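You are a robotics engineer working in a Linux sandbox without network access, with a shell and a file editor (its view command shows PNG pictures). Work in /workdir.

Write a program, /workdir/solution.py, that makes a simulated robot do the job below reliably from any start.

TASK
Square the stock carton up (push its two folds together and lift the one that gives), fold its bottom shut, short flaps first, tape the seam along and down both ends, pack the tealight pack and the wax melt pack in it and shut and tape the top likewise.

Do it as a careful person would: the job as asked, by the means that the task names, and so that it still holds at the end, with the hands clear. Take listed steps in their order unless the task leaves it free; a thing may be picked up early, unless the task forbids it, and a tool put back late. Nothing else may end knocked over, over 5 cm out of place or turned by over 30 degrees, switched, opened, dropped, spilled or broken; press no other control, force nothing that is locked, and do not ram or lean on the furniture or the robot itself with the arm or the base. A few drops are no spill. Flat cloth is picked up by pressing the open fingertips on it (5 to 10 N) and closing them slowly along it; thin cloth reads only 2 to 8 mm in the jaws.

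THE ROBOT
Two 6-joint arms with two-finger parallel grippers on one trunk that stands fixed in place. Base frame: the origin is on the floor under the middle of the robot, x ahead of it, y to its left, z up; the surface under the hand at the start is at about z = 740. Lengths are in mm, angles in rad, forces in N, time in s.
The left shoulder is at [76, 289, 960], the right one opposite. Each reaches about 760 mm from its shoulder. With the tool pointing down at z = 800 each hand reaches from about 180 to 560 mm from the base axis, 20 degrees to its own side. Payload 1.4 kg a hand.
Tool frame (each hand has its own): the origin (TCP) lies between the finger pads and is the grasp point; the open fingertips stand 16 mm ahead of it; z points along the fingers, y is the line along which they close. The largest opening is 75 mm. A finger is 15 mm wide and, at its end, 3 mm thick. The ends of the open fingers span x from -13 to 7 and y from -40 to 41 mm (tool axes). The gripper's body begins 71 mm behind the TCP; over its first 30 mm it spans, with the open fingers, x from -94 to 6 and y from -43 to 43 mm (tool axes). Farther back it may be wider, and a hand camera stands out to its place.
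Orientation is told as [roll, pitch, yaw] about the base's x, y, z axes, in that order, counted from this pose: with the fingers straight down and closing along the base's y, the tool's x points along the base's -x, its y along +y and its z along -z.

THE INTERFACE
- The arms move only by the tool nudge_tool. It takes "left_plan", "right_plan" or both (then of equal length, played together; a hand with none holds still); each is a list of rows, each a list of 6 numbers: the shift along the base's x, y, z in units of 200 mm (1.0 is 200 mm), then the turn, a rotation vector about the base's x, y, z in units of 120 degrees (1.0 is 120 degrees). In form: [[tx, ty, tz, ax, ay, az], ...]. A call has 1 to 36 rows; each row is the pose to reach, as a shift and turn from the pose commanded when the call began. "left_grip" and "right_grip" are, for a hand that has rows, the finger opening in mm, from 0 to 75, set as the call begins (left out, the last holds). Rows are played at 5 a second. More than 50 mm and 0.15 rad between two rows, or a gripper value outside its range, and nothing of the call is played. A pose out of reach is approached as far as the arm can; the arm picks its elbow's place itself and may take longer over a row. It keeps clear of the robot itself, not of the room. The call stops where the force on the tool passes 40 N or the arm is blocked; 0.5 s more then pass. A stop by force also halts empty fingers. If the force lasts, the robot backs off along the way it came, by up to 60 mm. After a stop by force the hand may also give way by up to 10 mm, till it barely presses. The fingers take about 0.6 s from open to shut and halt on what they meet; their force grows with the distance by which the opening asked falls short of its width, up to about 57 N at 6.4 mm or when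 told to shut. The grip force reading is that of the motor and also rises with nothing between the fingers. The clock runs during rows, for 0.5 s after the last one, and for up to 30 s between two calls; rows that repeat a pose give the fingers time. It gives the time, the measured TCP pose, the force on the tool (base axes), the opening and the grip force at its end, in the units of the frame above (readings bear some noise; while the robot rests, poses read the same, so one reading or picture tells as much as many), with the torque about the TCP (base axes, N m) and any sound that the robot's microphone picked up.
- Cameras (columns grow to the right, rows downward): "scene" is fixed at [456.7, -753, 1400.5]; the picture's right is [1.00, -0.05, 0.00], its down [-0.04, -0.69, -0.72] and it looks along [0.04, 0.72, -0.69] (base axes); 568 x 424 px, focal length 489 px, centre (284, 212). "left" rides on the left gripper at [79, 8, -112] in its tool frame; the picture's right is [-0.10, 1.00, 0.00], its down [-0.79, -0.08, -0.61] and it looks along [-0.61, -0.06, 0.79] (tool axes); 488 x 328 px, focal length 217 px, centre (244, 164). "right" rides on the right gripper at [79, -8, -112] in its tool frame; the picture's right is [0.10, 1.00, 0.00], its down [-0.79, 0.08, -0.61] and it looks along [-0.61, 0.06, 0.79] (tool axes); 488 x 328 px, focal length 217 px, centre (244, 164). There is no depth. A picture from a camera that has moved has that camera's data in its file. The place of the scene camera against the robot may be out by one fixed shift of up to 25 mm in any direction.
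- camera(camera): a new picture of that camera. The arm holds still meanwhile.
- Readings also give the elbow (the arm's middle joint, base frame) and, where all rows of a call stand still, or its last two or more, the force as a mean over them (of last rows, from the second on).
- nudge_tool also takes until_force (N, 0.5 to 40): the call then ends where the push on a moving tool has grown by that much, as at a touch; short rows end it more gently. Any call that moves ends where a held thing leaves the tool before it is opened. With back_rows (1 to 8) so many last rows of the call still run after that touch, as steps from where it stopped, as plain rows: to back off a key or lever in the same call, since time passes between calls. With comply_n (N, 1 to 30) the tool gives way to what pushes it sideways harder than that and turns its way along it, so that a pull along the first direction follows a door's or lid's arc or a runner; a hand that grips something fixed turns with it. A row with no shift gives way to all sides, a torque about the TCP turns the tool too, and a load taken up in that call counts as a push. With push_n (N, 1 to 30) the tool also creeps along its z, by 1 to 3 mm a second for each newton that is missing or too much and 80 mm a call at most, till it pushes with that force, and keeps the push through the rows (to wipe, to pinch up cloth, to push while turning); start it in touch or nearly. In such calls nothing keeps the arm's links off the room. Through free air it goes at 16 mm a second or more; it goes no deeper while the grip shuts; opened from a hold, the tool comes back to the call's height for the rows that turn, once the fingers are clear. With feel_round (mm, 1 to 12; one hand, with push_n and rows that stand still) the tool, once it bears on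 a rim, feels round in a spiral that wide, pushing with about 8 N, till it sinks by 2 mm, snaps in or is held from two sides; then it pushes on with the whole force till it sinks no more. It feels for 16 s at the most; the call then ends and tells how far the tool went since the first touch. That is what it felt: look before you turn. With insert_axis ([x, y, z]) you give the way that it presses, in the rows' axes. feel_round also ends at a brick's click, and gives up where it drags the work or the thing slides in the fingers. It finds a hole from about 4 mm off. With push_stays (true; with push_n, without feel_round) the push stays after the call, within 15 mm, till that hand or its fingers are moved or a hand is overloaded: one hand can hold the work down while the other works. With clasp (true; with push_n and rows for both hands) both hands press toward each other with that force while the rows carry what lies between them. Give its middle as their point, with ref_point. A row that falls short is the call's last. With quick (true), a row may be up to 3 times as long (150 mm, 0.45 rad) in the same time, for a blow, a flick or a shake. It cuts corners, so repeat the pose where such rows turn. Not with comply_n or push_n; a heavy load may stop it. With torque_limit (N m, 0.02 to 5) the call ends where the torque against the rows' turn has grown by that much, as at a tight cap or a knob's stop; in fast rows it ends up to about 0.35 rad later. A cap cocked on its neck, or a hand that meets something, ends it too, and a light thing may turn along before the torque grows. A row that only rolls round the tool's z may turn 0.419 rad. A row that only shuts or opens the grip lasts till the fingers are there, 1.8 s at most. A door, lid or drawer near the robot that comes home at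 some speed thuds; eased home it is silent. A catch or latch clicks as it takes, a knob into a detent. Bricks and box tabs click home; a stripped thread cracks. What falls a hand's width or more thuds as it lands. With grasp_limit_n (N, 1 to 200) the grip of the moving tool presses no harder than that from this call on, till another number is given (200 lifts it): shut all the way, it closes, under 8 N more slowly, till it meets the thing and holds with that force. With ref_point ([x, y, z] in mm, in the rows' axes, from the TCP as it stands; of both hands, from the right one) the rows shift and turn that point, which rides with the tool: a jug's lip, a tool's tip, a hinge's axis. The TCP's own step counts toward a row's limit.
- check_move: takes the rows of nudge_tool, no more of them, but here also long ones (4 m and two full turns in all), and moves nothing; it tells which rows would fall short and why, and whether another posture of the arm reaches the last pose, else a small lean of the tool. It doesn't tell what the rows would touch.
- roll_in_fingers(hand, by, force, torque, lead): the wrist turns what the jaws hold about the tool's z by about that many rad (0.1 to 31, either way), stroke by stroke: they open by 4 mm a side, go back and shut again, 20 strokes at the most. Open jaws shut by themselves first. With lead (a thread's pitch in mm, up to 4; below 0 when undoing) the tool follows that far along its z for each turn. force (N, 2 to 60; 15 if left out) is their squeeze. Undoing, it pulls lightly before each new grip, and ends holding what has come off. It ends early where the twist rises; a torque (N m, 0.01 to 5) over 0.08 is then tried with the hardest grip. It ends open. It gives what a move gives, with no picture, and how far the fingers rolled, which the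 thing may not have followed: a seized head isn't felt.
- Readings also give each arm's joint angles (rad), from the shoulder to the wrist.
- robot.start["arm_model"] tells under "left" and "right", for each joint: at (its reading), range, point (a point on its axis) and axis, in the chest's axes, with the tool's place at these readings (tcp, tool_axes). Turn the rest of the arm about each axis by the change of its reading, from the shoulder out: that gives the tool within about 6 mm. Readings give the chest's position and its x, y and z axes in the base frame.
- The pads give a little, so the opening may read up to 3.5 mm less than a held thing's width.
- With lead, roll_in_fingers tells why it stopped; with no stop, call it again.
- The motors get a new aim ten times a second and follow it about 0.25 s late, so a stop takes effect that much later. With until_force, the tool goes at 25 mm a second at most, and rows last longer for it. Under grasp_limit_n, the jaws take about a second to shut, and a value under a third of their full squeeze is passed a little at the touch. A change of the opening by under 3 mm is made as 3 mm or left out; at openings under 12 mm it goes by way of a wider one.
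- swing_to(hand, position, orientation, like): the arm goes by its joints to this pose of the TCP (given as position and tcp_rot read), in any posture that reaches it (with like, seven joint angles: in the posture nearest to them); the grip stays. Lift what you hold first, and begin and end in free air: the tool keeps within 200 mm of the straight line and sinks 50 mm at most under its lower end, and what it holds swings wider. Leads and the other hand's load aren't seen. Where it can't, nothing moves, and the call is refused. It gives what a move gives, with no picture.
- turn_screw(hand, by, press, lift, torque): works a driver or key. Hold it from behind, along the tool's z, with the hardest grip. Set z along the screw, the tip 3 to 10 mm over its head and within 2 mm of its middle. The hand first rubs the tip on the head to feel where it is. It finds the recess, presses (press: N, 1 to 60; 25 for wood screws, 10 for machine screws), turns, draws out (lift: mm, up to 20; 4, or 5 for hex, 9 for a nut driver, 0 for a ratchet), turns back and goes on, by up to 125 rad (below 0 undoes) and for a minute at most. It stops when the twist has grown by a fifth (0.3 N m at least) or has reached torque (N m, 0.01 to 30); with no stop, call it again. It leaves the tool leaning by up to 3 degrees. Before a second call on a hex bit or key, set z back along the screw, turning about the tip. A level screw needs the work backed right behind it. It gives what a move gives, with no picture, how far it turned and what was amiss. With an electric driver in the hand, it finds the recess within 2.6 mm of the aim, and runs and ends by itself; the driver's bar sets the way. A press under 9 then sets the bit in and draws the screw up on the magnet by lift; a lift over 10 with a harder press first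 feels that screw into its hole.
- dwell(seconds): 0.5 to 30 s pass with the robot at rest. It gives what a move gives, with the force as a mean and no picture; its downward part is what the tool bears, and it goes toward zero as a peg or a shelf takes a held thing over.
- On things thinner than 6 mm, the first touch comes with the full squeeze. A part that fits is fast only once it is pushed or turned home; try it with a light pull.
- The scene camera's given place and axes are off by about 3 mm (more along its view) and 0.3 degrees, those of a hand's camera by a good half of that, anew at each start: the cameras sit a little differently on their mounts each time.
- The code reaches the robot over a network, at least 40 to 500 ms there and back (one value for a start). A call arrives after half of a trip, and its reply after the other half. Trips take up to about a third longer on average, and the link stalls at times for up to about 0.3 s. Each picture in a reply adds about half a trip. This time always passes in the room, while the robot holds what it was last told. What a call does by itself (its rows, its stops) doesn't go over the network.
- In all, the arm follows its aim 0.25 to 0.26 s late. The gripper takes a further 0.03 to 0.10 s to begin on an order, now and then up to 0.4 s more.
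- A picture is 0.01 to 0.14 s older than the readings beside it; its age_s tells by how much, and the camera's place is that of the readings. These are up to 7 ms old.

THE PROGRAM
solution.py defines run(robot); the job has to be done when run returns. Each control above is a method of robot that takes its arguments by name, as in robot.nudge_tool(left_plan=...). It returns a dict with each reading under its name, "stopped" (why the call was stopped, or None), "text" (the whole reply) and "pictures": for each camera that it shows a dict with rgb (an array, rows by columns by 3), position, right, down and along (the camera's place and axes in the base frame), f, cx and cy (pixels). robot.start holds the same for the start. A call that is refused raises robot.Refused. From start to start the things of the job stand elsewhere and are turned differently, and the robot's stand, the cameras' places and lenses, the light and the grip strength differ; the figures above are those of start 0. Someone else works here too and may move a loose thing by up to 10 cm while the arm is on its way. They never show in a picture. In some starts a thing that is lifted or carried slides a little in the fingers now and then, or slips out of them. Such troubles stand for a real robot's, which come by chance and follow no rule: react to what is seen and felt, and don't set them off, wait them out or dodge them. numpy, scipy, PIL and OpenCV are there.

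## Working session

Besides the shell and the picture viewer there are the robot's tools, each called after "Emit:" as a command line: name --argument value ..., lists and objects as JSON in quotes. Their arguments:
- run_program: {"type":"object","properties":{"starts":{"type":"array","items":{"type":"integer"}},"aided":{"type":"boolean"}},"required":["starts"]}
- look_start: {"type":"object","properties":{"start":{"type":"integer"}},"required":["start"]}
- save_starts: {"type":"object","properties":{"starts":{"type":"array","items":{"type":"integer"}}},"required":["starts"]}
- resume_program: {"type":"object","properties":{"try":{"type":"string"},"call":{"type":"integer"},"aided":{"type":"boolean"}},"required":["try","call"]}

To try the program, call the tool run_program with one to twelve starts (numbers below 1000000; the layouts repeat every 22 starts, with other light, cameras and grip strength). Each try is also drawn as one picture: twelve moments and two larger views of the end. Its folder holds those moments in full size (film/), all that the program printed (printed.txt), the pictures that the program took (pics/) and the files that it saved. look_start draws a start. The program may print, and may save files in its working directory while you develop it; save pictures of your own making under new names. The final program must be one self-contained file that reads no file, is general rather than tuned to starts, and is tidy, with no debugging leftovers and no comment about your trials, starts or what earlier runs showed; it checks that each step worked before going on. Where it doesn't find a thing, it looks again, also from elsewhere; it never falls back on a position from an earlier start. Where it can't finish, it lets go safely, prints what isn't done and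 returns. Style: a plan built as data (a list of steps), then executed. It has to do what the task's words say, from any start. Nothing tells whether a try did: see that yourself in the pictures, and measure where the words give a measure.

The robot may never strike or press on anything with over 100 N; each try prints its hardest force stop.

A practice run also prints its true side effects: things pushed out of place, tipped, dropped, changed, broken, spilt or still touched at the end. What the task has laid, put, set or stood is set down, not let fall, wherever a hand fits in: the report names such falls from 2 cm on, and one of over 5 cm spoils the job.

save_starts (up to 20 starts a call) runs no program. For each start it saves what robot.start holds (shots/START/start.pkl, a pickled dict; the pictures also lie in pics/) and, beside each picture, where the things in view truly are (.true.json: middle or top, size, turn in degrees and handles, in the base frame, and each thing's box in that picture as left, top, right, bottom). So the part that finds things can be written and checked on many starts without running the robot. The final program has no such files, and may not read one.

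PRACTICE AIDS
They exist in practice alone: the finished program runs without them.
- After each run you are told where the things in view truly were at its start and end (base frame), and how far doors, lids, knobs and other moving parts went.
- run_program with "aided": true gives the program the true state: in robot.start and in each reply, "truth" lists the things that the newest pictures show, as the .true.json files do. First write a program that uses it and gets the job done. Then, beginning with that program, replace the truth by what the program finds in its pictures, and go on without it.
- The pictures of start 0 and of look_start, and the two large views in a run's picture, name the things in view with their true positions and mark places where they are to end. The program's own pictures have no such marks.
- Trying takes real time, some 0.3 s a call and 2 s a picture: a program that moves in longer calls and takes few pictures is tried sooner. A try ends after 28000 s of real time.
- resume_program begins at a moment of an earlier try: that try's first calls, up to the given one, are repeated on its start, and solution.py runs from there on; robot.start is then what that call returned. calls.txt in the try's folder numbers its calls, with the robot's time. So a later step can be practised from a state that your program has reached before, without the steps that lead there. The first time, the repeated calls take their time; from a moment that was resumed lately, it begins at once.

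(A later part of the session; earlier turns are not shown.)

```bash
cd /workdir; ls; ls src; wc -l src/* *.py; cat src/a_geo.py
```

```text
an.py
bot.py
cal.py
cal2.py
clasp.py
coll.py
crop.py
dry.py
e1.py
e2.py
e3.py
e4.py
e5.py
fold.py
fr.py
gun.py
kin.py
last.sh
lib0.py
mk.sh
mont.py
pack.py
pics
runs
sh.py
shots
solution.py
sq.py
src
srch.py
srch2.py
srch3.py
srch4.py
start0
t1.py
tab.py
tape.py
v
a_geo.py
b_see.py
c_things.py
y_truth.py
   178 src/a_geo.py
   181 src/b_see.py
   169 src/c_things.py
    14 src/y_truth.py
    35 an.py
   104 bot.py
    18 cal.py
    42 cal2.py
    69 clasp.py
    34 coll.py
    10 crop.py
    30 dry.py
    27 e1.py
     8 e2.py
    17 e3.py
     6 e4.py
    13 e5.py
    50 fold.py
    21 fr.py
    21 gun.py
    55 kin.py
    27 lib0.py
    11 mont.py
    30 pack.py
    12 sh.py
   431 solution.py
    83 sq.py
    16 srch.py
    36 srch2.py
    24 srch3.py
    20 srch4.py
     7 t1.py
    11 tab.py
    13 tape.py
  1823 total
"""Squares up a flat carton, shuts and tapes its bottom, packs it, and shuts and tapes its top.

Lengths are in mm, forces in N and angles in degrees, joint angles apart. A pose is (position, axes).
"""
import itertools

import cv2
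import numpy as np
from scipy.spatial.transform import Rotation

X, Y, Z = np.eye(3)
LEFT, RIGHT = HANDS = ("left", "right")
SIDE = {LEFT: 1, RIGHT: -1}
TABLE = 740.0


# ---------------------------------------------------------------- geometry

def vec(*values):
    return np.array(values, float)


def norm(v):
    return float(np.linalg.norm(v))


def unit(v):
    return v / norm(v)


def level(v):
    return v * vec(1, 1, 0)


def sin(a):
    return np.sin(np.radians(a))


def cos(a):
    return np.cos(np.radians(a))


def wrap(a, period=360):
    return (a + period / 2) % period - period / 2


def heading(v):
    return np.degrees(np.arctan2(v[1], v[0]))


def spin(w):
    """Rotation matrix of a rotation vector in rad."""
    return cv2.Rodrigues(np.asarray(w, float))[0]


def rotvec(R):
    return Rotation.from_matrix(R).as_rotvec()


def rot(axis, angle):
    return spin(unit(axis) * np.radians(angle))


def tool(z, x):
    """Tool axes with the fingers along z and the camera's side toward x."""
    z = unit(z)
    x = unit(x - z * (z @ x))
    return np.column_stack([x, np.cross(z, x), z])


def tip_at(point, R, across=0.0):
    """Pose that puts a fingertip, so far off the tool's axis, at a point."""
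    return point - R @ vec(0, across, 16), R


def moved(pose, shift):
    return pose[0] + shift, pose[1]


def swung(pose, pivot, R):
    return pivot + R @ (pose[0] - pivot), R @ pose[1]


def between(a, b, t):
    return a[0] + (b[0] - a[0]) * t, spin(rotvec(b[1] @ a[1].T) * t) @ a[1]


# ---------------------------------------------------------------- the arms

DOWN = np.diag([-1.0, 1.0, -1.0])
BASE = {LEFT: vec(60, 300, 960), RIGHT: vec(60, -300, 960)}
LIMITS = np.array([[-2.583, 3.019], [-1.536, 2.059], [0.035, 3.054],
                   [-1.536, 1.536], [0.035, 3.107], [-2.059, 2.059]])
SHOULDER, UPPER_ARM, FOREARM, ELBOW_BEND, WRIST = 20.0, 264.0, 252.2, 0.2403, 73.9
WRIST_TO_TCP = vec(44.2, 0, 166.4)
STIFFNESS = vec(80, 80, 80, 10, 10, 10)  # N m per rad


def chain(hand, q):
    """Tool pose at these joint angles, and a point and the axis of each joint."""
    g = -SIDE[hand]
    A = spin(Z * g * q[0])
    shoulder = BASE[hand] + A @ X * SHOULDER
    elbow = shoulder + A @ spin(Y * q[1]) @ Z * UPPER_ARM
    pitch = elbow + A @ spin(Y * (q[1] + q[2] - ELBOW_BEND)) @ Z * FOREARM
    B = A @ spin(Y * (q[1] + q[2] + q[3]))
    wrist = pitch + B @ Z * WRIST
    R = B @ spin(X * g * (q[4] - np.pi / 2)) @ spin(Z * g * q[5])
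    points = np.array([BASE[hand], shoulder, elbow, pitch, wrist, wrist])
    axes = np.array([g * Z, A[:, 1], A[:, 1], A[:, 1], g * B[:, 0], g * R[:, 2]])
    return (wrist + R @ WRIST_TO_TCP, R), points, axes


def forward(hand, q):
    return chain(hand, q)[0]


def inverse(hand, pose):
    """Joint angles for a pose, and the room left to the limits (below 0: out of reach)."""
    g = -SIDE[hand]
    wrist = pose[0] - pose[1] @ WRIST_TO_TCP - BASE[hand]
    azimuth = np.arctan2(wrist[1], wrist[0])
    R = spin(-Z * azimuth) @ pose[1]
    yaw = np.arcsin(np.clip(-R[1, 2], -1, 1))
    pitch = (np.arctan2(R[0, 2], R[2, 2]) + 1) % (2 * np.pi) - 1
    rest = (spin(Y * pitch) @ spin(X * yaw)).T @ R
    r = np.hypot(wrist[0], wrist[1]) - SHOULDER - WRIST * np.sin(pitch)
    z = wrist[2] - WRIST * np.cos(pitch)
    span = np.hypot(r, z)
    bend = np.arccos(np.clip((span ** 2 - UPPER_ARM ** 2 - FOREARM ** 2) / (2 * UPPER_ARM * FOREARM), -1, 1))
    lift = np.arctan2(r, z) - np.arctan2(FOREARM * np.sin(bend), UPPER_ARM + FOREARM * np.cos(bend))
    q = vec(g * azimuth, lift, bend + ELBOW_BEND, pitch - lift - bend - ELBOW_BEND,
            np.pi / 2 + g * yaw, g * np.arctan2(rest[1, 0], rest[0, 0]))
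    return q, min((q - LIMITS[:, 0]).min(), (LIMITS[:, 1] - q).min(), (UPPER_ARM + FOREARM - span) / 100)


def room(hand, *poses):
    return min(inverse(hand, pose)[1] for pose in poses)


def joint_torques(hand, q, force, at=None):
    """Torques in N m that a force at a point (the TCP if none is given) puts on the joints."""
    pose, points, axes = chain(hand, q)
    return np.cross(axes, (pose[0] if at is None else at) - points) @ force / 1000


def weight_levers(hand, q):
    """How far, in m, the hand's middle stands out from each joint's axis."""
    p, R = forward(hand, q)
    return joint_torques(hand, q, Z, p - 90 * R[:, 2])


def pushing(hand, pose, force, at=None, weight=0.0, weight_at=None):
    """The aim at which the soft joints, held at pose, give this force and bear this weight."""
    q = inverse(hand, pose)[0]
    torques = joint_torques(hand, q, force, at) + joint_torques(hand, q, weight * Z, weight_at)
    return forward(hand, q + torques / STIFFNESS)


def within_reach(hand, pose, margin=0.08):
    """The pose, leant away from the arm's base about the fingertips as far as the reach needs."""
    tip = pose[0] + 16 * pose[1][:, 2]
    axis = np.cross(tip - BASE[hand], Z)
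    leant = [swung(pose, tip, rot(axis, angle)) for angle in range(0, 42, 2)]
    return next((p for p in leant if room(hand, p) > margin), pose)


def leaning(hand, along, inward, outward):
    """Tool axes: fingers down and closing along a line, tipped toward the other hand and away from the robot."""
    away = np.cross(along, Z)
    return rot(away, -SIDE[hand] * inward) @ tool(away * sin(outward) - Z * cos(outward), -away)


def watching(hand, target, offset, roll=0.0):
    """Pose whose camera, at target + offset, has the target in the clear part of its picture."""
    R = rot(np.cross(offset, Z), 24) @ tool(-offset, level(offset))
    R = rot(offset, roll) @ R
    return within_reach(hand, (target + offset - R @ vec(79, 0, -112), R))
```

```bash
cd /workdir; cat src/b_see.py src/c_things.py
```

```text
# ---------------------------------------------------------------- seeing

HIDDEN, DARK, PALE, FLOOR, CARD, ORANGE, YELLOW, TEAL, BLUE = range(9)
CORNERS = np.array(list(itertools.product((-1, 1), repeat=3)), float)
FINGER = [(5, 16, 3), (-7, 16, 3), (-92, -65, 26), (-92, -78, 26), (7, -78, 26)]  # x, z, thickness
CALIBRATION_SPREAD = np.tile([0.7, 0.5, 0.6, 1.5, 2.0, 2.5, 2.0, 2.0, 2.0], 2)   # joints, then the camera's mount
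GOOD_FIT = 0.7


def block(centre, a, b, c):
    """Corners of a block with these half edges."""
    return centre + CORNERS @ np.array([a, b, c])


def chroma(rgb):
    """Log ratios red to green and green to blue, and the brightness, all against the table's white."""
    image = cv2.GaussianBlur(rgb, (0, 0), 0.8) + 4
    red, green, blue = np.log(image).transpose(2, 0, 1)
    a, b, light = red - green, green - blue, image[..., 1]
    white = (abs(a - 0.04) < 0.07) & (abs(b - 0.06) < 0.08) & (light > 0.6 * np.percentile(light, 98))
    if white.sum() < 1000:
        return a - 0.04, b - 0.06, light / 200
    return a - np.median(a[white]), b - np.median(b[white]), light / np.percentile(light[white], 70)


def colour_classes(a, b, light):
    classes = np.full(a.shape, DARK, np.uint8)
    classes[(abs(a) < 0.15) & (abs(b) < 0.17) & (light > 0.42)] = PALE
    classes[(a > 0.2) & (b < 0.8 * a)] = FLOOR
    classes[(a > 0.08) & (b > 0.15) & (b >= 0.8 * a)] = CARD
    classes[(a > 0.33) & (b > 0.55)] = ORANGE
    classes[(a > 0.05) & (b > 0.6) & (b > 2.7 * a)] = YELLOW
    classes[(a < -0.25) & (abs(b) < 0.17)] = TEAL
    classes[(a < -0.15) & (b < -0.17)] = BLUE
    return classes


class View:
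    """A hand camera's picture, sorted into colour classes, and where it was taken from."""

    def __init__(self, hand, picture, read_pose, opening, calibration):
        self.hand, self.rgb = hand, np.asarray(picture["rgb"], np.float32)
        self.focal, self.middle = picture["f"], vec(picture["cx"], picture["cy"]) - 0.5
        self.joints = inverse(hand, read_pose)[0]
        self.mount = read_pose[1].T @ (vec(*picture["position"]) - read_pose[0])
        self.mount_axes = read_pose[1].T @ np.column_stack([picture["right"], picture["down"], picture["along"]])
        self.place(calibration)
        a, b, self.light = chroma(self.rgb)
        self.warmth, self.classes = a + b, colour_classes(a, b, self.light)
        own = [np.array([(x, s * (opening / 2 + k * t), z) for x, z, t in FINGER for k in (0, 1)]) for s in (-1, 1)]
        own.append(block(vec(-44, 0, -86), 50 * X, 43 * Y, 15 * Z))
        fingers = cv2.dilate(self.outline([part @ self.pose[1].T + self.pose[0] for part in own]), np.ones((5, 5)))
        self.classes[(fingers > 0) & (self.classes <= PALE)] = HIDDEN

    def place(self, calibration):
        """Sets the camera's place from the arm's joint offsets (degrees) and the shift of its mount."""
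        self.pose, points, axes = chain(self.hand, self.joints + np.radians(calibration[:6]))
        p, R = self.pose
        self.centre, self.axes, self.wrist = p + R @ (self.mount + calibration[6:]), R @ self.mount_axes, points[-1]
        levers = np.block([[axes.T, np.zeros((3, 3))], [np.radians(np.cross(axes, self.wrist - points)).T, R]])
        self.levers = np.hstack([levers * (self.hand == hand) for hand in HANDS])

    def project(self, points, error=None):
        """Pixels of points; error is the camera's turn about the wrist (degrees) and its shift."""
        if error is not None:
            points = (points - self.wrist - error[3:]) @ spin(np.radians(error[:3])) + self.wrist
        local = (points - self.centre) @ self.axes
        return self.middle + self.focal * local[..., :2] / np.maximum(local[..., 2:], 5)

    def outline(self, parts, error=None):
        mask = np.zeros(self.rgb.shape[:2], np.uint8)
        for part in parts:
            hull = cv2.convexHull(np.round(self.project(part, error) * 8).astype(np.int32))
            cv2.fillConvexPoly(mask, hull, 1, shift=3)
        return mask

    @staticmethod
    def sample(image, pixels, how=cv2.INTER_NEAREST):
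        return cv2.remap(image, pixels.astype(np.float32), None, how, borderValue=0)

    def evidence(self, own, ground):
        """1 where a pixel has a thing's colour, -1 where it has that of the ground, else 0."""
        return np.isin(self.classes, own).astype(np.float32) - np.isin(self.classes, ground)

    def match_edges(self, own, ground, parts, error, reach):
        """Pairs points on the outline of convex parts with the nearest edge between their colours and the ground.

        Gives the points (as two corners and a share), their normals, the edges' pixels and how many points show.
        """
        corners = self.project(np.vstack(parts), error)
        pairs, share, start = [], [], 0
        for part in parts:
            hull = start + cv2.convexHull(corners[start:start + len(part)].astype(np.float32), returnPoints=False)[:, 0]
            for pair in zip(hull, np.roll(hull, -1)):
                n = min(round(norm(corners[pair[1]] - corners[pair[0]]) / 5), 80)
                pairs += [pair] * n
                share += [(k + 0.5) / n for k in range(n)]
            start += len(part)
        pairs, share = np.array(pairs or [(0, 1)]), np.array(share or [0.5])[:, None]
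        sides = corners[pairs[:, 1]] - corners[pairs[:, 0]]
        points = corners[pairs[:, 0]] + share * sides
        normals = sides[:, ::-1] * vec(1, -1) / (np.linalg.norm(sides, axis=1, keepdims=True) + 1e-9)

        def across(image, middles, steps, how=cv2.INTER_NEAREST):
            return self.sample(image, middles[:, None] + normals[:, None] * steps[:, None], how)

        outer = ~across(self.outline(parts, error), points, vec(2, 4)).any(1)
        shows = outer & (across(self.classes, points, vec(-3, 3)) > DARK).all(1)
        classes = across(self.classes, points, np.arange(-reach - 4, reach + 5))
        inside, outside, n = np.isin(classes, own), np.isin(classes, ground), 2 * reach + 1
        score = sum(inside[:, k:k + n] * 1.0 + outside[:, 8 - k:8 - k + n] for k in range(4))
        best = np.argmax(score - 1.5 * abs(np.arange(n) - reach) / reach, 1)
        found = outer & (score[np.arange(len(best)), best] >= 6)
        rough = points + normals * (best - reach)[:, None]
        profile = across(self.rgb, rough, np.arange(-3, 4), cv2.INTER_LINEAR)
        contrast = profile[:, :1] - profile[:, -1:]
        mix = ((profile - profile[:, -1:]) * contrast).sum(2) / ((contrast ** 2).sum(2) + 1)
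        edges = rough + normals * (np.clip(mix, 0, 1).sum(1, keepdims=True) - 3.5)
        return pairs[found], share[found], normals[found], edges[found], (shows | found).sum()


def fit(views, model, guess, spread, calibrate=False, reaches=(24, 16, 10, 6, 4, 4)):
    """Fits model(values) -> [(own colours, ground colours, convex parts)] to the outlines in the views.

    Gives the values, followed by corrections to the arms' calibration if asked for,
    and the share of the outline that agrees with the pictures.
    """
    n = len(guess)
    spread = np.r_[spread, CALIBRATION_SPREAD if calibrate else []]
    m = len(spread)
    spread = np.r_[spread, np.tile(np.repeat([0.5, 1.5], 3), len(views))]
    prior = np.r_[guess, np.zeros(len(spread) - n)]

    def error(x, k):
        return x[m + 6 * k:m + 6 * k + 6] + (views[k].levers @ x[n:m] if calibrate else 0)

    def misfit(x):
        corners = [np.vstack(group[2]) for group in model(x[:n])]
        out = []
        for k, index, (pairs, share, normals, edges, _) in matches:
            ends = views[k].project(corners[index], error(x, k))[pairs]
            out.append(((ends[:, 0] * (1 - share) + ends[:, 1] * share - edges) * normals).sum(1))
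        return np.concatenate(out)

    x = prior
    for reach in reaches:
        matches = [(k, index, view.match_edges(*group, error(x, k), reach))
                   for k, view in enumerate(views) for index, group in enumerate(model(x[:n]))]
        r = misfit(x)
        slopes = np.column_stack([(misfit(x + 0.01 * change) - r) / 0.01 for change in np.diag(spread)])
        step, scale = np.zeros(len(x)), reach / 4
        for _ in range(6):
            weighted = slopes.T / (1 + ((r + slopes @ step) / scale) ** 2) / (2 * scale) ** 2
            step = -np.linalg.solve(weighted @ slopes + np.eye(len(x)), weighted @ r + (x - prior) / spread)
        x = x + step * spread
    return x[:m], (abs(misfit(x)) < 2).sum() / max(sum(match[2][-1] for match in matches), 15)


def search(views, model, rest, period, pitch):
    """The few likeliest values [x, y, yaw, *rest] of a model, anywhere on the table."""
    places = np.array([(x, y, 0) for x in np.arange(220, 860, pitch) for y in np.arange(-780, 560, pitch)], float)
    images = [[view.evidence(*group[:2]) for view in views] for group in model(np.r_[0, 0, 0, rest])]
    best = []
    for yaw in np.arange(-period / 2, period / 2, 15):
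        score = np.zeros(len(places))
        for (_, _, parts), evidence in zip(model(np.r_[0, 0, yaw, rest]), images):
            points = np.vstack([0.75 * part + 0.25 * part.mean(0) for part in parts])
            points = places[:, None] + points[::1 + 2 * (len(points) > 40)]
            score += sum(view.sample(image, view.project(points)).mean(1) for view, image in zip(views, evidence))
        best.append((score.max(), np.r_[places[score.argmax(), :2], yaw, rest]))
    return [values for _, values in sorted(best, key=lambda entry: -entry[0])[:4]]


def locate(views, model, guess, spread, period=180, pitch=20, calibrate=False):
    """Fits a model near the guess (x is None: no guess), or wherever it fits best; gives values and agreement."""
    fits = [] if guess[0] is None else [fit(views, model, guess, spread, calibrate)]
    if not fits or fits[0][1] < 0.8:
        fits += [fit(views, model, start, spread, calibrate) for start in search(views, model, guess[3:], period, pitch)]
    return max(fits, key=lambda result: result[1])


# ---------------------------------------------------------------- the things

GROUND = (PALE, FLOOR)
CARD_THICK, FLAP = 3.5, 80.0
HALF_LONG, HALF_WIDE = 110.0, 80.0     # inside
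SHORT_HINGE, LONG_HINGE = 47.0, 51.0   # from the carton's middle
OPEN, SHUT = (0, 0, 0, 0), (90, 90, 90, 90)
FLAT = 88.0                            # the skew of the flat carton


def carton_parts(skew, upper, lower):
    """Walls and flaps with x along the carton, y across it and z toward the upper flaps.

    Flap angles count inward from open, in the order +x, -x, +y, -y.
    """
    wide, out, t = vec(sin(skew), cos(skew), 0), vec(cos(skew), -sin(skew), 0), CARD_THICK / 2
    walls = [(s * HALF_LONG * X, s * out, HALF_WIDE * wide, SHORT_HINGE) for s in (1, -1)]
    walls += [(s * HALF_WIDE * wide, s * Y, HALF_LONG * X, LONG_HINGE) for s in (1, -1)]
    parts = []
    for (inner, outward, along, hinge), *angles in zip(walls, upper, lower):
        parts.append(block(inner + t * outward, along, t * outward, hinge * Z))
        for end, angle in zip((Z, -Z), angles):
            a, b = cos(angle) * end - sin(angle) * outward, sin(angle) * end + cos(angle) * outward
            parts.append(block(inner + hinge * end + FLAP / 2 * a + t * b, 0.985 * along, FLAP / 2 * a, t * b))
    return parts


class Carton:
    """The carton on the table, standing or lying with its upper flaps toward the robot.

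    At yaw 0 it runs from right to left; its upper flaps then come as left, right, near, far.
    """

    def __init__(self, values, standing, lower):
        self.values, self.standing, self.lower = np.array(values, float), standing, lower
        self.yaw, self.skew, self.flaps = self.values[2], self.values[3], self.values[4:]
        self.along = rot(Z, self.yaw) @ Y
        self.away = np.cross(self.along, Z)
        up = Z if standing else -self.away
        axes = np.column_stack([self.along, np.cross(up, self.along), up])
        parts = np.array(carton_parts(self.skew, self.flaps, lower)) @ axes.T
        base = parts if standing else parts[::3]
        self.centre = vec(*self.values[:2], TABLE - base[..., 2].min())
        self.parts = list(parts + self.centre)
        self.top = self.centre + (LONG_HINGE + CARD_THICK) * Z

    def model(self, values):
        return [((CARD, ORANGE), GROUND, Carton(values, self.standing, self.lower).parts)]

    def changed(self, place=None, yaw=None, skew=None, flaps=None, standing=None, lower=None):
        """The carton as it should be after a step."""
        def pick(new, old):
            return old if new is None else new
        values = np.r_[pick(place, self.centre)[:2], pick(yaw, self.yaw), pick(skew, self.skew), pick(flaps, self.flaps)]
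        return Carton(values, pick(standing, self.standing), pick(lower, self.lower))


def read_flaps(views, carton):
    """The upper flaps' angles that best fill the carton's outline; flaps that don't show keep theirs."""
    evidence = [view.evidence((CARD, ORANGE), GROUND) for view in views]
    flaps = carton.flaps.copy()

    def score(index, angle):
        parts = carton.changed(flaps=np.where(np.arange(4) == index, angle, flaps)).parts
        return sum(image[view.outline(parts) > 0].sum() for view, image in zip(views, evidence))

    for index in (2, 3, 0, 1):
        flaps[index] = max([flaps[index], *range(-15, 91, 15)],
                           key=lambda angle: score(index, angle) - 6 * abs(angle - carton.flaps[index]))
    return flaps


def find_carton(views, expected):
    """The carton as the views show it, and how well it agrees with them."""
    spread = vec(30, 30, 15, 1 if expected.skew > 80 else 8, *[8 if expected.standing else 1] * 4)
    values, agreement = locate(views, expected.model, expected.values, spread)
    if expected.standing:
        values[4:] = read_flaps(views, Carton(values, True, expected.lower))
        values, agreement = fit(views, expected.model, values, spread, reaches=(12, 8, 4, 4))
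    return Carton(values, expected.standing, expected.lower), agreement


def slot_darkness(views, carton):
    """How dark the flat carton is where the slots of its upper layer lie if it is the way round that it is given."""
    spots = np.array([[carton.centre + (30 + a) * carton.along + f * carton.away + 4 * Z for a in np.arange(-8, 9.0)]
                      for f in (-115, -100, -85, -70, 70, 85, 100, 115)])
    dips = []
    for view in views:
        pixels = view.project(spots)
        light, classes = view.sample(view.light, pixels, cv2.INTER_LINEAR), view.sample(view.classes, pixels)
        dips += [1 - row.min() / row.max() for row, kinds in zip(light, classes) if kinds[0] == kinds[-1] == CARD]
    return np.mean(dips or [0])


def find_table_edge(views):
    """How far ahead of the robot the table's near edge lies."""
    xs = np.arange(170, 520, 4.0)
    spots = np.array([[(x, y, TABLE) for y in np.arange(-450, 450, 10.0)] for x in xs])
    classes = np.hstack([view.sample(view.classes, view.project(spots)) for view in views])
    balance = (classes == FLOOR).sum(1) - (classes == PALE).sum(1).astype(float)
    return xs[np.argmax(np.cumsum(balance))]


def tape_on(views, spots, sideways, facing):
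    """Which of these spots, on a face of the carton, are warmer in colour than the card to both sides of them."""
    samples = spots[:, None] + sideways * vec(-52, -9, 9, 52)[:, None]
    taped = np.zeros(len(spots), bool)
    for view in views:
        if unit(view.centre - spots.mean(0)) @ facing > 0.15:
            warmth = view.sample(view.warmth, view.project(samples))
            taped |= warmth[:, 1:3].min(1) > warmth[:, ::3].max(1) + 0.2
    return taped


def tape_cover(views, carton):
    """The taped share of the seam and of the stretch down each end."""
    seam = carton.top + np.linspace(-100, 100, 21)[:, None] * carton.along
    shares = [tape_on(views, seam, carton.away, Z).mean()]
    for side in (1, -1):
        end = carton.top + side * (HALF_LONG + CARD_THICK) * carton.along - np.linspace(12, 40, 8)[:, None] * Z
        shares.append(tape_on(views, end, carton.away, side * carton.along).mean())
    return shares


class Pack:
    """A pack by its colour and size; its x runs along it."""

    def __init__(self, name, colour, size):
        self.name, self.colour, self.size = name, colour, vec(*size)
        self.centre, self.axis, self.floor = None, None, TABLE

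    def parts(self, values):
        return [block(vec(*values[:2], self.floor + self.size[2] / 2), *(rot(Z, values[2]) * self.size / 2).T)]

    def model(self, values):
        return [((self.colour,), (PALE, FLOOR, CARD), self.parts(values))]

    def find(self, views):
        guess = [None] * 3 if self.centre is None else [*self.centre[:2], heading(self.axis)]
        values, agreement = locate(views, self.model, guess, vec(30, 30, 30), pitch=15)
        if agreement > 0.55:
            self.centre, self.axis = vec(*values[:2], self.floor + self.size[2] / 2), rot(Z, values[2]) @ X
        return agreement > 0.55

    def distance(self, point):
        """How far a point lies from the pack, seen from above."""
        offset = point - self.centre
        beyond = abs(vec(offset @ self.axis, offset @ np.cross(Z, self.axis))) - self.size[:2] / 2
        return norm(np.maximum(beyond, 0))


# The tape gun lies on its side: x runs from the handle to the roller, z across the tape.
GUN_MIDDLE, GUN_WEIGHT, HANDLE_WIDTH = TABLE + 29, 3.9, 20.0
ROLLER, ROLLER_RADIUS = vec(141.5, -50.5, 0), 12.0
GUN_GRIP, GUN_MASS = vec(-55, -17, -7), vec(15, -17, -7)
RING = np.array([(cos(a), sin(a), 0) for a in range(0, 360, 18)])
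ROLL = np.vstack([vec(37.5, 8, z) + 54.5 * RING for z in (-25, 25)])
HANDLE = block(vec(-93, -17, 0), 59 * X, 9.5 * Y, 15 * Z)


def gun_lying(values):
    return vec(*values[:2], GUN_MIDDLE), rot(Z, values[2])


def gun_model(values):
    p, R = gun_lying(values)
    return [((ORANGE,), GROUND, [ROLL @ R.T + p]), ((BLUE,), GROUND, [HANDLE @ R.T + p])]
```

```bash
cd /workdir; for f in bot.py sq.py fold.py; do echo "#### $f"; cat $f; done
```

```text
#### bot.py
import pickle, time, re
HANDS=('left','right')
def rotvec(R): return Rot.from_matrix(R).as_rotvec()
def fromvec(w): return Rot.from_rotvec(w).as_matrix()
def between(a,b,t): return a[0]+(b[0]-a[0])*t, fromvec(rotvec(b[1]@a[1].T)*t)@a[1]
_out=open('out.txt','w')
def print(*a): _out.write(' '.join(str(x) for x in a)+'\n'); _out.flush()
np.set_printoptions(precision=1,suppress=True,linewidth=200)
def I(v): return '('+','.join('%.0f'%x for x in v)+')'
class Bot:
    def __init__(s,robot,resume=None):
        s.mem={}; s.track=[]
        s.r=robot; s.last=robot.start; s.log=[]; s.T={}; s.moved=HANDS
        if 'left_position' not in s.last: s.last=robot.dwell(seconds=0.5)
        s.cmd={h:s.pose(h) for h in HANDS}; s.note(robot.start); s.hist={}
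        s.sent=dict(s.cmd); s.slip={h:np.zeros(6) for h in HANDS}
        if resume:
            try:
                H=pickle.load(open(f'/workdir/runs/{resume}/hist.pkl','rb')); t=max(k for k in H if k<=s.last['time_s']+0.55); print('resume',t,s.last['time_s']); s.cmd=H[t][0]; s.mem=H[t][1]; s.sent=dict(s.cmd)
                if len(H[t])>2: s.sent,s.slip=H[t][2:]
            except Exception as e: print('no hist',e)
    def keep(s): s.hist[s.last['time_s']]=(dict(s.cmd),dict(s.mem),dict(s.sent),dict(s.slip))
    def ff(s,h,a,c):
        q,m=ik(h,*c)
        if m<0.03: return c
        s.slip[h]=np.clip(s.slip[h]+(q-ik(h,*a)[0])/0.012,-1,1)
        p,R,P,A=fk(h,q,True); g=np.array([np.cross(x,p-90*R[:,2]-o)[2] for o,x in zip(P,A)])/1000
        return fk(h,q+(s.slip[h]*(V(4.7,1,7.9,6.4,8.1,6.8)+V(0,30,12.6,46,7,0)*abs(g))+V(0,-1.3,12.4,-13.5,0,0)*g)/1000)
    def note(s,r):
        s.fresh=[t['name'].replace('stock carton ','') for t in r.get('truth') or []]
        for t in r.get('truth') or []: s.T[t['name'].replace('stock carton ','')]=t
    def pose(s,h): return V(*s.last[h+'_position']),rpy2R(s.last[h+'_tcp_rot'])
    def q(s,h): return q6(s.last[h+'_joint angles'])
    def force(s,h): return V(*s.last[h+'_force'])
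    def show(s,tag=''):
        o=f"[{tag}] t={s.last['time_s']}"
        for h in HANDS: 
            if h in s.moved: o+=f" | {h[0].upper()} {I(s.pose(h)[0])} e{I(s.pose(h)[0]-s.cmd[h][0])} F{I(s.force(h))} w{s.last[h+'_grip_width']:.0f}"
        print(o)
        for l in s.last['text'].split('\n'):
            if not re.match(r'(left_|right_|time_s|chest|left joints|right joints|stops so far|stopped in)',l): print('     >',l[:300])
    def go(s,left=None,right=None,step=30,astep=0.11,grip={},hold=0,tag=None,**kw):
        tg={h:(v if isinstance(v,list) else [v]) for h,v in(('left',left),('right',right)) if v is not None}
        s.moved=list(tg)
        m=max(len(v) for v in tg.values())
        tg={h:[s.cmd[h]]+[(V(*p),R) for p,R in v]+[(V(*v[-1][0]),v[-1][1])]*(m-len(v)) for h,v in tg.items()}
        rows={h:[] for h in tg}
        for i in range(m):
            n=1
            for h,v in tg.items():
                n=max(n,int(np.ceil(np.linalg.norm(v[i+1][0]-v[i][0])/step)),int(np.ceil(np.linalg.norm(rotvec(v[i+1][1]@v[i][1].T))/astep)))
            for h,v in tg.items(): rows[h]+=[between(v[i],v[i+1],k/n) for k in range(1,n+1)]
        for h in rows: rows[h]+=[rows[h][-1]]*hold
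        for h in rows:
            bad=[(k,np.round(ik(h,*p)[0],2)) for k,p in enumerate(rows[h]) if ik(h,*p)[1]<0]
            if bad: print('  !! out of reach',tag,h,len(bad),'of',len(rows[h]),bad[0][0],[float(x) for x in bad[0][1]],[float(x) for x in bad[-1][1]])
        N=len(next(iter(rows.values())))
        for k in range(0,N,36):
            a=dict(kw)
            for h in rows:
                p0,R0=s.sent[h]; out=[s.ff(h,u,v) for u,v in zip([s.cmd[h]]+rows[h][k:k+36],rows[h][k:k+36])]; s.sent[h]=out[-1]
                a[h+'_plan']=[[float(x) for x in np.r_[(p-p0)/200,rotvec(R@R0.T)/np.radians(120)]] for p,R in out]
                if h in grip and k==0: a[h+'_grip']=grip[h]
                s.cmd[h]=rows[h][k:k+36][-1]
            s.last=s.r.nudge_tool(**a); s.note(s.last)
            for h in rows: s.track.append((h,[ik(h,*p)[0] for p in rows[h][k:k+36]],s.q(h),s.force(h),tag))
            if 'out of reach' in s.last['text']:
                s.show('REACH'); s.save(); raise RuntimeError('reach')
            if s.last['stopped']:
                s.show('stopped '+str(s.last['stopped']))
                for h in rows: s.cmd[h]=s.sent[h]=s.pose(h)
                s.keep(); return False
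            s.keep()
        if tag is not None: s.show(tag)
        return True
    def settle(s,tag=None,n=2,tol=2.5,**tg):
        for k in range(n):
            e={h:(p-s.pose(h)[0],R@s.pose(h)[1].T) for h,(p,R) in tg.items()}
            if max(np.linalg.norm(d) for d,_ in e.values())<tol: break
            s.go(**{h:(s.cmd[h][0]+d,T@s.cmd[h][1]) for h,(d,T) in e.items()},hold=1)
        if tag: print(' settled',tag,{h:I(s.pose(h)[0]-p) for h,(p,R) in tg.items()})
    def arc(s,h,*poses,n=8):
        qs=[ik(h,*p)[0] for p in (s.cmd[h],)+poses]
        return [fk(h,a+(c-a)*k/n) for a,c in zip(qs,qs[1:]) for k in range(1,n+1)]
    def shift(s,h,d,**kw): return s.go(**{h:(s.cmd[h][0]+d,s.cmd[h][1])},**kw)
    def grip(s,hold=3,**g):
        kw={k:g.pop(k) for k in list(g) if k not in HANDS}
        return s.go(**{h:s.cmd[h] for h in g},grip=g,hold=hold,**kw)
    def look(s,*cams,tag=''):
        for c in cams:
            r=s.r.camera(camera=c); s.note(r)
            s.log.append(dict(cam=c,tag=tag,cmd=dict(s.cmd),pic=r['pictures'][c],truth=r.get('truth'),state={k:v for k,v in s.last.items() if k not in('pictures','truth','text')}))
        return s.log[-1]['pic']
    def save(s): pickle.dump(s.track,open('track.pkl','wb')); pickle.dump(s.hist,open('hist.pkl','wb')); pickle.dump(s.log,open('log.pkl','wb'))
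    def angles(s,only=''):
        c=s.T.get('stock carton',{})
        print(f'   ',c.get('centre'),c.get('yaw'),c.get('tilt'),' '.join(f"{''.join(w[0] for w in n.replace(' flap','').split())}={t['now']:g}" for n,t in sorted(s.T.items()) if 'now' in t and n in s.fresh and only in n))
    def flat(s):
        T=s.T; bw=V(*T['back wall']['centre']); v=unit(V(*T['back top flap']['centre'])-V(*T['back bottom flap']['centre'])); u=np.cross(v,Z)
        o=bw-160*u; o[2]=740; return o,u,v
    def tip(s,h): p,R=s.pose(h); return p+16*R[:,2]
def sind(a): return np.sin(np.radians(a))
def cosd(a): return np.cos(np.radians(a))
def at(tip,R,off=(0,0,16)): return tip-R@V(*off),R
#### sq.py
def box(b,cams=('scene','left','right')):
    """true tube frame: centre, [u,v,w], alpha"""
    T={}
    for c in cams:
        b.look(c); T.update({n:b.T[n] for n in b.fresh})
    al=[T[n]['now'] for n in('left wall','right wall') if n in T]+[180-T[n]['now'] for n in('back wall',) if n in T]
    a=al[0] if al else 90; e=V(cosd(a),0,sind(a)); n=V(-sind(a),0,cosd(a))
    W={'front':(V(0,0,0),Z,51),'left':(V(-110,0,1.75)+80*e+1.75*n,-n,47),'right':(V(110,0,1.75)+80*e-1.75*n,n,47),'back':(160*e+3.5*Z,-Z,51)}
    P=[];Q=[]
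    for k,(c,inw,h) in W.items():
        nm='stock carton' if k=='front' else k+' wall'
        if nm in T: P.append(c);Q.append(T[nm]['centre'])
        for s,f in((1,'top'),(-1,'bottom')):
            t=T.get(f'{k} {f} flap')
            if t: P.append(c+s*Y*(h+40*cosd(t['now'])+1.75*sind(t['now']))+inw*(40*sind(t['now'])+1.75*(1-cosd(t['now'])))); Q.append(t['centre'])
    P=np.array(P)-(80*e+1.75*Z);Q=np.array(Q,float); R=Rot.align_vectors(Q-Q.mean(0),P-P.mean(0))[0].as_matrix(); c=Q.mean(0)-R@P.mean(0)
    print('  box',I(c),'u',I(100*R[:,0]),'v',I(100*R[:,1]),'a',a,'n',len(P),'err %.1f'%np.abs(P@R.T+c-Q).max(),' '.join(f"{''.join(w[0] for w in n.split()[:2])}={t['now']:.0f}" for n,t in sorted(T.items()) if 'flap' in n and abs(t['now'])>3))
    return c,R,a
def lean(h,p,out=0,side=0):
    """tool pointing down, leaning away from the arm's base"""
    r=unit((p-BASE[h])*V(1,1,0)); return tool(-Z+np.tan(np.radians(out))*r+np.tan(np.radians(side))*SGN[h]*Y,x=-r)
def drag(b,goal=V(465,-130,740)):
    for k in range(5):
        c,R,a=box(b); c[2]=740; u=R[:,0]; turn=(-90-np.degrees(np.arctan2(u[1],u[0]))+180)%360-180
        if k==4 or abs(turn)<4 and np.linalg.norm(c-goal)<20: return c-79*u,u,R[:,1]
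        t=np.clip(turn,-50,50); d=rot(Z,-t/2)@Y*100
        def P(h,s,z,F=0):
            p=c+(goal-c)*s-SGN[h]*(rot(Z,t*s)@d)+z*Z
            return loaded(h,at(p,lean(h,p,25)),-F*Z)
        b.go(**{h:b.arc(h,P(h,0,70)) for h in HANDS},grip={'left':0,'right':0})
        b.go(**{h:P(h,0,9,5) for h in HANDS},tag='press',step=15,hold=1)
        b.go(**{h:[P(h,s,9,5) for s in np.linspace(0.2,1.05,5)] for h in HANDS},tag='drag',step=15,hold=1)
        b.go(**{h:[P(h,1,25),P(h,1,150)] for h in HANDS})
def square(b,o,u,v):
    RL=tool(1.1*u+0.1*v-Z,x=-v)
    def RR(phi): return tool(-np.tan(np.radians(phi))*u+0.4*v-Z,x=-v)
    pl=o-110*u; pr=o+270*u
    b.go(left=b.arc('left',at(pl-25*u+100*Z,RL)),right=b.arc('right',at(pr+20*u+100*Z,RR(0))),grip={'left':0,'right':0})
    b.go(left=at(pl-15*u-2*Z,RL),right=at(pr+18*u-2*Z,RR(0)),step=15)
    def fold(a): return pl+(222+160*cosd(a))*u+160*sind(a)*Z
    def P(a,F):
        B=fold(a); d=unit(B-pl); phi=np.interp(a,[0,45,90,135],[0,-18,-18,0])
        return loaded('left',at(pl,RL),F*(d@u)*u-2*Z),loaded('right',at(B-4*Z,RR(phi)),-F*d)
    def push(*aF,see=False):
        L,R=zip(*[P(*x) for x in aF]); b.go(left=list(L),right=list(R),tag=str(aF[-1]),step=10,hold=1)
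        print('    D %.0f'%np.linalg.norm(b.tip('right')-b.tip('left')))
        if see: box(b,['scene'])
    push((0,5),(0,12))
    push((6,18),(12,27))
    push((25,16),(40,11))
    push((60,8),(80,7),(100,7))
    push((115,8),(128,9),(138,10))
    b.go(right=b.cmd['right'],hold=4)
    L,R=zip(*[P(*x) for x in((120,4),(100,0))])
    b.go(left=[L[0],at(pl-30*u+10*Z,RL),at(pl-70*u+40*Z,RL),at(pl-70*u+120*Z,RL)],right=list(R)+[at(fold(80)+25*u+5*Z,RR(0)),at(fold(80)+70*u-40*v+10*Z,RR(10))],step=15,tag='away')
def pinch_roll(b,c,n,h1,goal,yaw=0,depth=18,spread=0):
    """tube lying with open flaps toward the robot -> flaps up"""
    f=np.cross(n,Z); turn=yaw+np.degrees(np.arctan2(n[0],n[1]))
    def P(h,th,rel,dz=0,back=0,W=0):
        s=th/90; T=rot(Z,s*turn)@rot(n,th)
        R=tool(f*cosd(rel)-Z*sind(rel),x=-Z)
        m=c+(goal-c)*s; m[2]=740+83.5*cosd(th)+h1*sind(th)+dz
        p=m+T@(-SGN[h]*111.75*n-(127-depth+back)*f-5*Z)
        return loaded(h,(p,T@R),W*Z)
    def both(*a,**k): return {h:P(h,*a,**k) for h in HANDS}
    b.go(**{h:b.arc(h,P(h,0,50,130,45),P(h,0,30,15,45)) for h in HANDS},grip={'left':50,'right':50},tag='before')
    b.go(**both(0,24),tag='in',step=12,hold=1)
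    b.grip(left=0,right=0,tag='pinch',grasp_limit_n=200); box(b)
    b.go(**{h:[P(h,0,24,20,W=1)]+[P(h,t,24,25,W=1) for t in (10,20,30,40,48)] for h in HANDS},tag='half',step=15,hold=1); box(b,['scene'])
    for h in HANDS:
        b.grip(**{h:0},grasp_limit_n=4,tag='light')
        b.go(**{h:P(h,48,-25,25,W=1)},tag='back',astep=0.08,hold=1)
        b.grip(**{h:0},grasp_limit_n=200,tag='firm'); box(b,['scene'])
    b.go(**{h:[P(h,t,-25,25,W=1) for t in (60,70,80,90)] for h in HANDS},tag='full',step=15,hold=1); box(b,['scene'])
    b.go(**both(90,-25,-5),tag='set',step=8,hold=1); box(b,['scene'])
    if spread:
        def S(h,a,back=0):
            p,R=P(h,90,-25,0,back); n1=rot(Z,turn)@n; H=V(goal[0],goal[1],740+h1+47)-SGN[h]*110*n1; T=rot(np.cross(n1,Z),SGN[h]*a)
            return H+T@(p-H),T@R
        b.go(**{h:[S(h,a) for a in (12,24,spread,spread/2)] for h in HANDS},tag='spread',hold=1)
        b.grip(left=40,right=40); b.go(**{h:S(h,spread/2,60) for h in HANDS},tag='clear'); return
    b.grip(left=40,right=40)
    b.go(**both(90,-40,0,60),tag='clear')
#### fold.py
def frame(c,R):
    """level frame of a standing carton: n along the seam (to the left), f away from the robot"""
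    n=unit(R[:,0]*V(1,1,0)); n*=np.sign(n[1]); return c,n,np.cross(n,Z)
def leaning(h,n,side,out):
    f=np.cross(n,Z); return rot(f,SGN[h]*side)@tool(f*sind(out)-Z*cosd(out),x=-f)
def short_pose(h,K,a,side,out=20,F=0,r=62,gap=0,w=0,df=0):
    c,n,f=K; s=-SGN[h]; d=cosd(a)*Z-s*sind(a)*n; m=s*cosd(a)*n+sind(a)*Z
    R=leaning(h,n,side,out); y=np.sign(R[:,1]@n)*s
    return loaded(h,at(c+s*110*n+47*Z+df*f+r*d+(3.5+gap)*m,R,(0,y*w/2,16)),-F*m)
def fold_short(b,K):
    c,n,f=K; L,Rr='left','right'
    def stop(h,gap): return short_pose(h,K,0,50,25,r=-20,gap=gap)
    b.grip(left=40); p,R=b.cmd[L]
    b.go(left=[(p+55*Z-25*f,R),short_pose(L,K,0,25,25,r=105,gap=50)])
    b.go(left=[stop(L,40),stop(L,6)],grip={L:0},tag='stop')
    p,R=b.cmd[Rr]; H=c-110*n+47*Z; p=p+15*Z
    b.go(right=[(H+rot(f,-a)@(p-H),rot(f,-a)@R) for a in (0,15,30,44)],astep=0.1,tag='bend'); box(b,['scene'])
    def P(h,a,F=0,gap=0,w=75,r=None,side=None):
        A=[20,45,70,90,120,160]
        return short_pose(h,K,a,side or np.interp(a,A,[35,28,22,20,18,10]),22,F,r or np.interp(a,A,[66,63,58,55,55,48]),gap,-w,-10)
    def crease(h,a0):
        for A in (np.linspace(a0,55,5),(70,85,100,115)):
            b.go(**{h:[P(h,a,np.interp(a-a0,[0,20],[1,5.5])) for a in A]},step=12,tag='fold',hold=1); box(b,['scene'])
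        b.go(**{h:P(h,130,3,w=55)},grip={h:55},hold=1,step=8); b.go(**{h:P(h,150,2,w=35)},grip={h:35},hold=1,step=8,tag='35'); box(b,['scene'])
        b.go(**{h:P(h,165,1,w=20)},grip={h:20},hold=2,step=8,tag='20'); box(b,['scene'])
    def leave(h):
        b.go(**{h:P(h,125)},grip={h:75},step=10); b.go(**{h:[P(h,90),P(h,60,gap=15),P(h,0,r=100,gap=20)]},tag='off'); box(b,['scene'])
    b.grip(right=40); b.go(right=[P(Rr,40,r=120,side=-20),P(Rr,10,r=110,gap=20)]); b.go(right=P(Rr,15,gap=15),grip={Rr:75},hold=1); box(b,['scene'])
    crease(Rr,18)
    b.go(left=[stop(L,40),P(L,0,gap=20)],grip={L:75},tag='swap')
    crease(L,0)
    leave(Rr); leave(L)
def long_pose(h,K,a,F=0,r=62,gap=0,out=15):
    c,n,f=K; s=SGN[h]; d=cosd(a)*Z-s*sind(a)*f; m=s*cosd(a)*f+sind(a)*Z
    R=leaning(h,n,40,{'left':30,'right':out}[h])
    return loaded(h,at(c+s*80*f+51*Z-15*n+r*d+(3.5+gap)*m,R),-F*m)
def fold_long(b,K):
    def P(*a,**k): return {h:long_pose(h,K,*a,**k) for h in HANDS}
    b.go(**{h:b.arc(h,long_pose(h,K,0,r=108,gap=22,out=28)) for h in HANDS},grip={'left':0,'right':0},tag='above')
    b.go(**P(0,gap=22,r=66,out=22),tag='beside')
    for A in ((0,15,30,45),(60,75,90)):
        b.go(**{h:[long_pose(h,K,a,np.interp(a,[0,20,75,90],[1,6,7,10]),r=np.interp(a,[45,90],[64,52])) for a in A] for h in HANDS},step=12,tag='long',hold=1); box(b,['scene'])
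    b.go(**{h:[long_pose(h,K,70,r=50,gap=10),long_pose(h,K,45,r=70,gap=35)] for h in HANDS},tag='up'); box(b,['scene'])
def press_pose(K,along,z,F=0):
    c,n,f=K; R=tool(-Z*cosd(45)-n*sind(45),x=n)
    return loaded('left',at(c+along*n+(55+z)*Z,R),-F*Z)
def hold_down(b,K,along=70):
    b.go(left=b.arc('left',press_pose(K,along,95)),grip={'left':75})
    b.go(left=[press_pose(K,along,45),press_pose(K,along,20,8)],step=15)
    b.go(left=press_pose(K,along,0,18),grip={'left':45},step=8,hold=2,tag='held'); box(b,['scene'])
```

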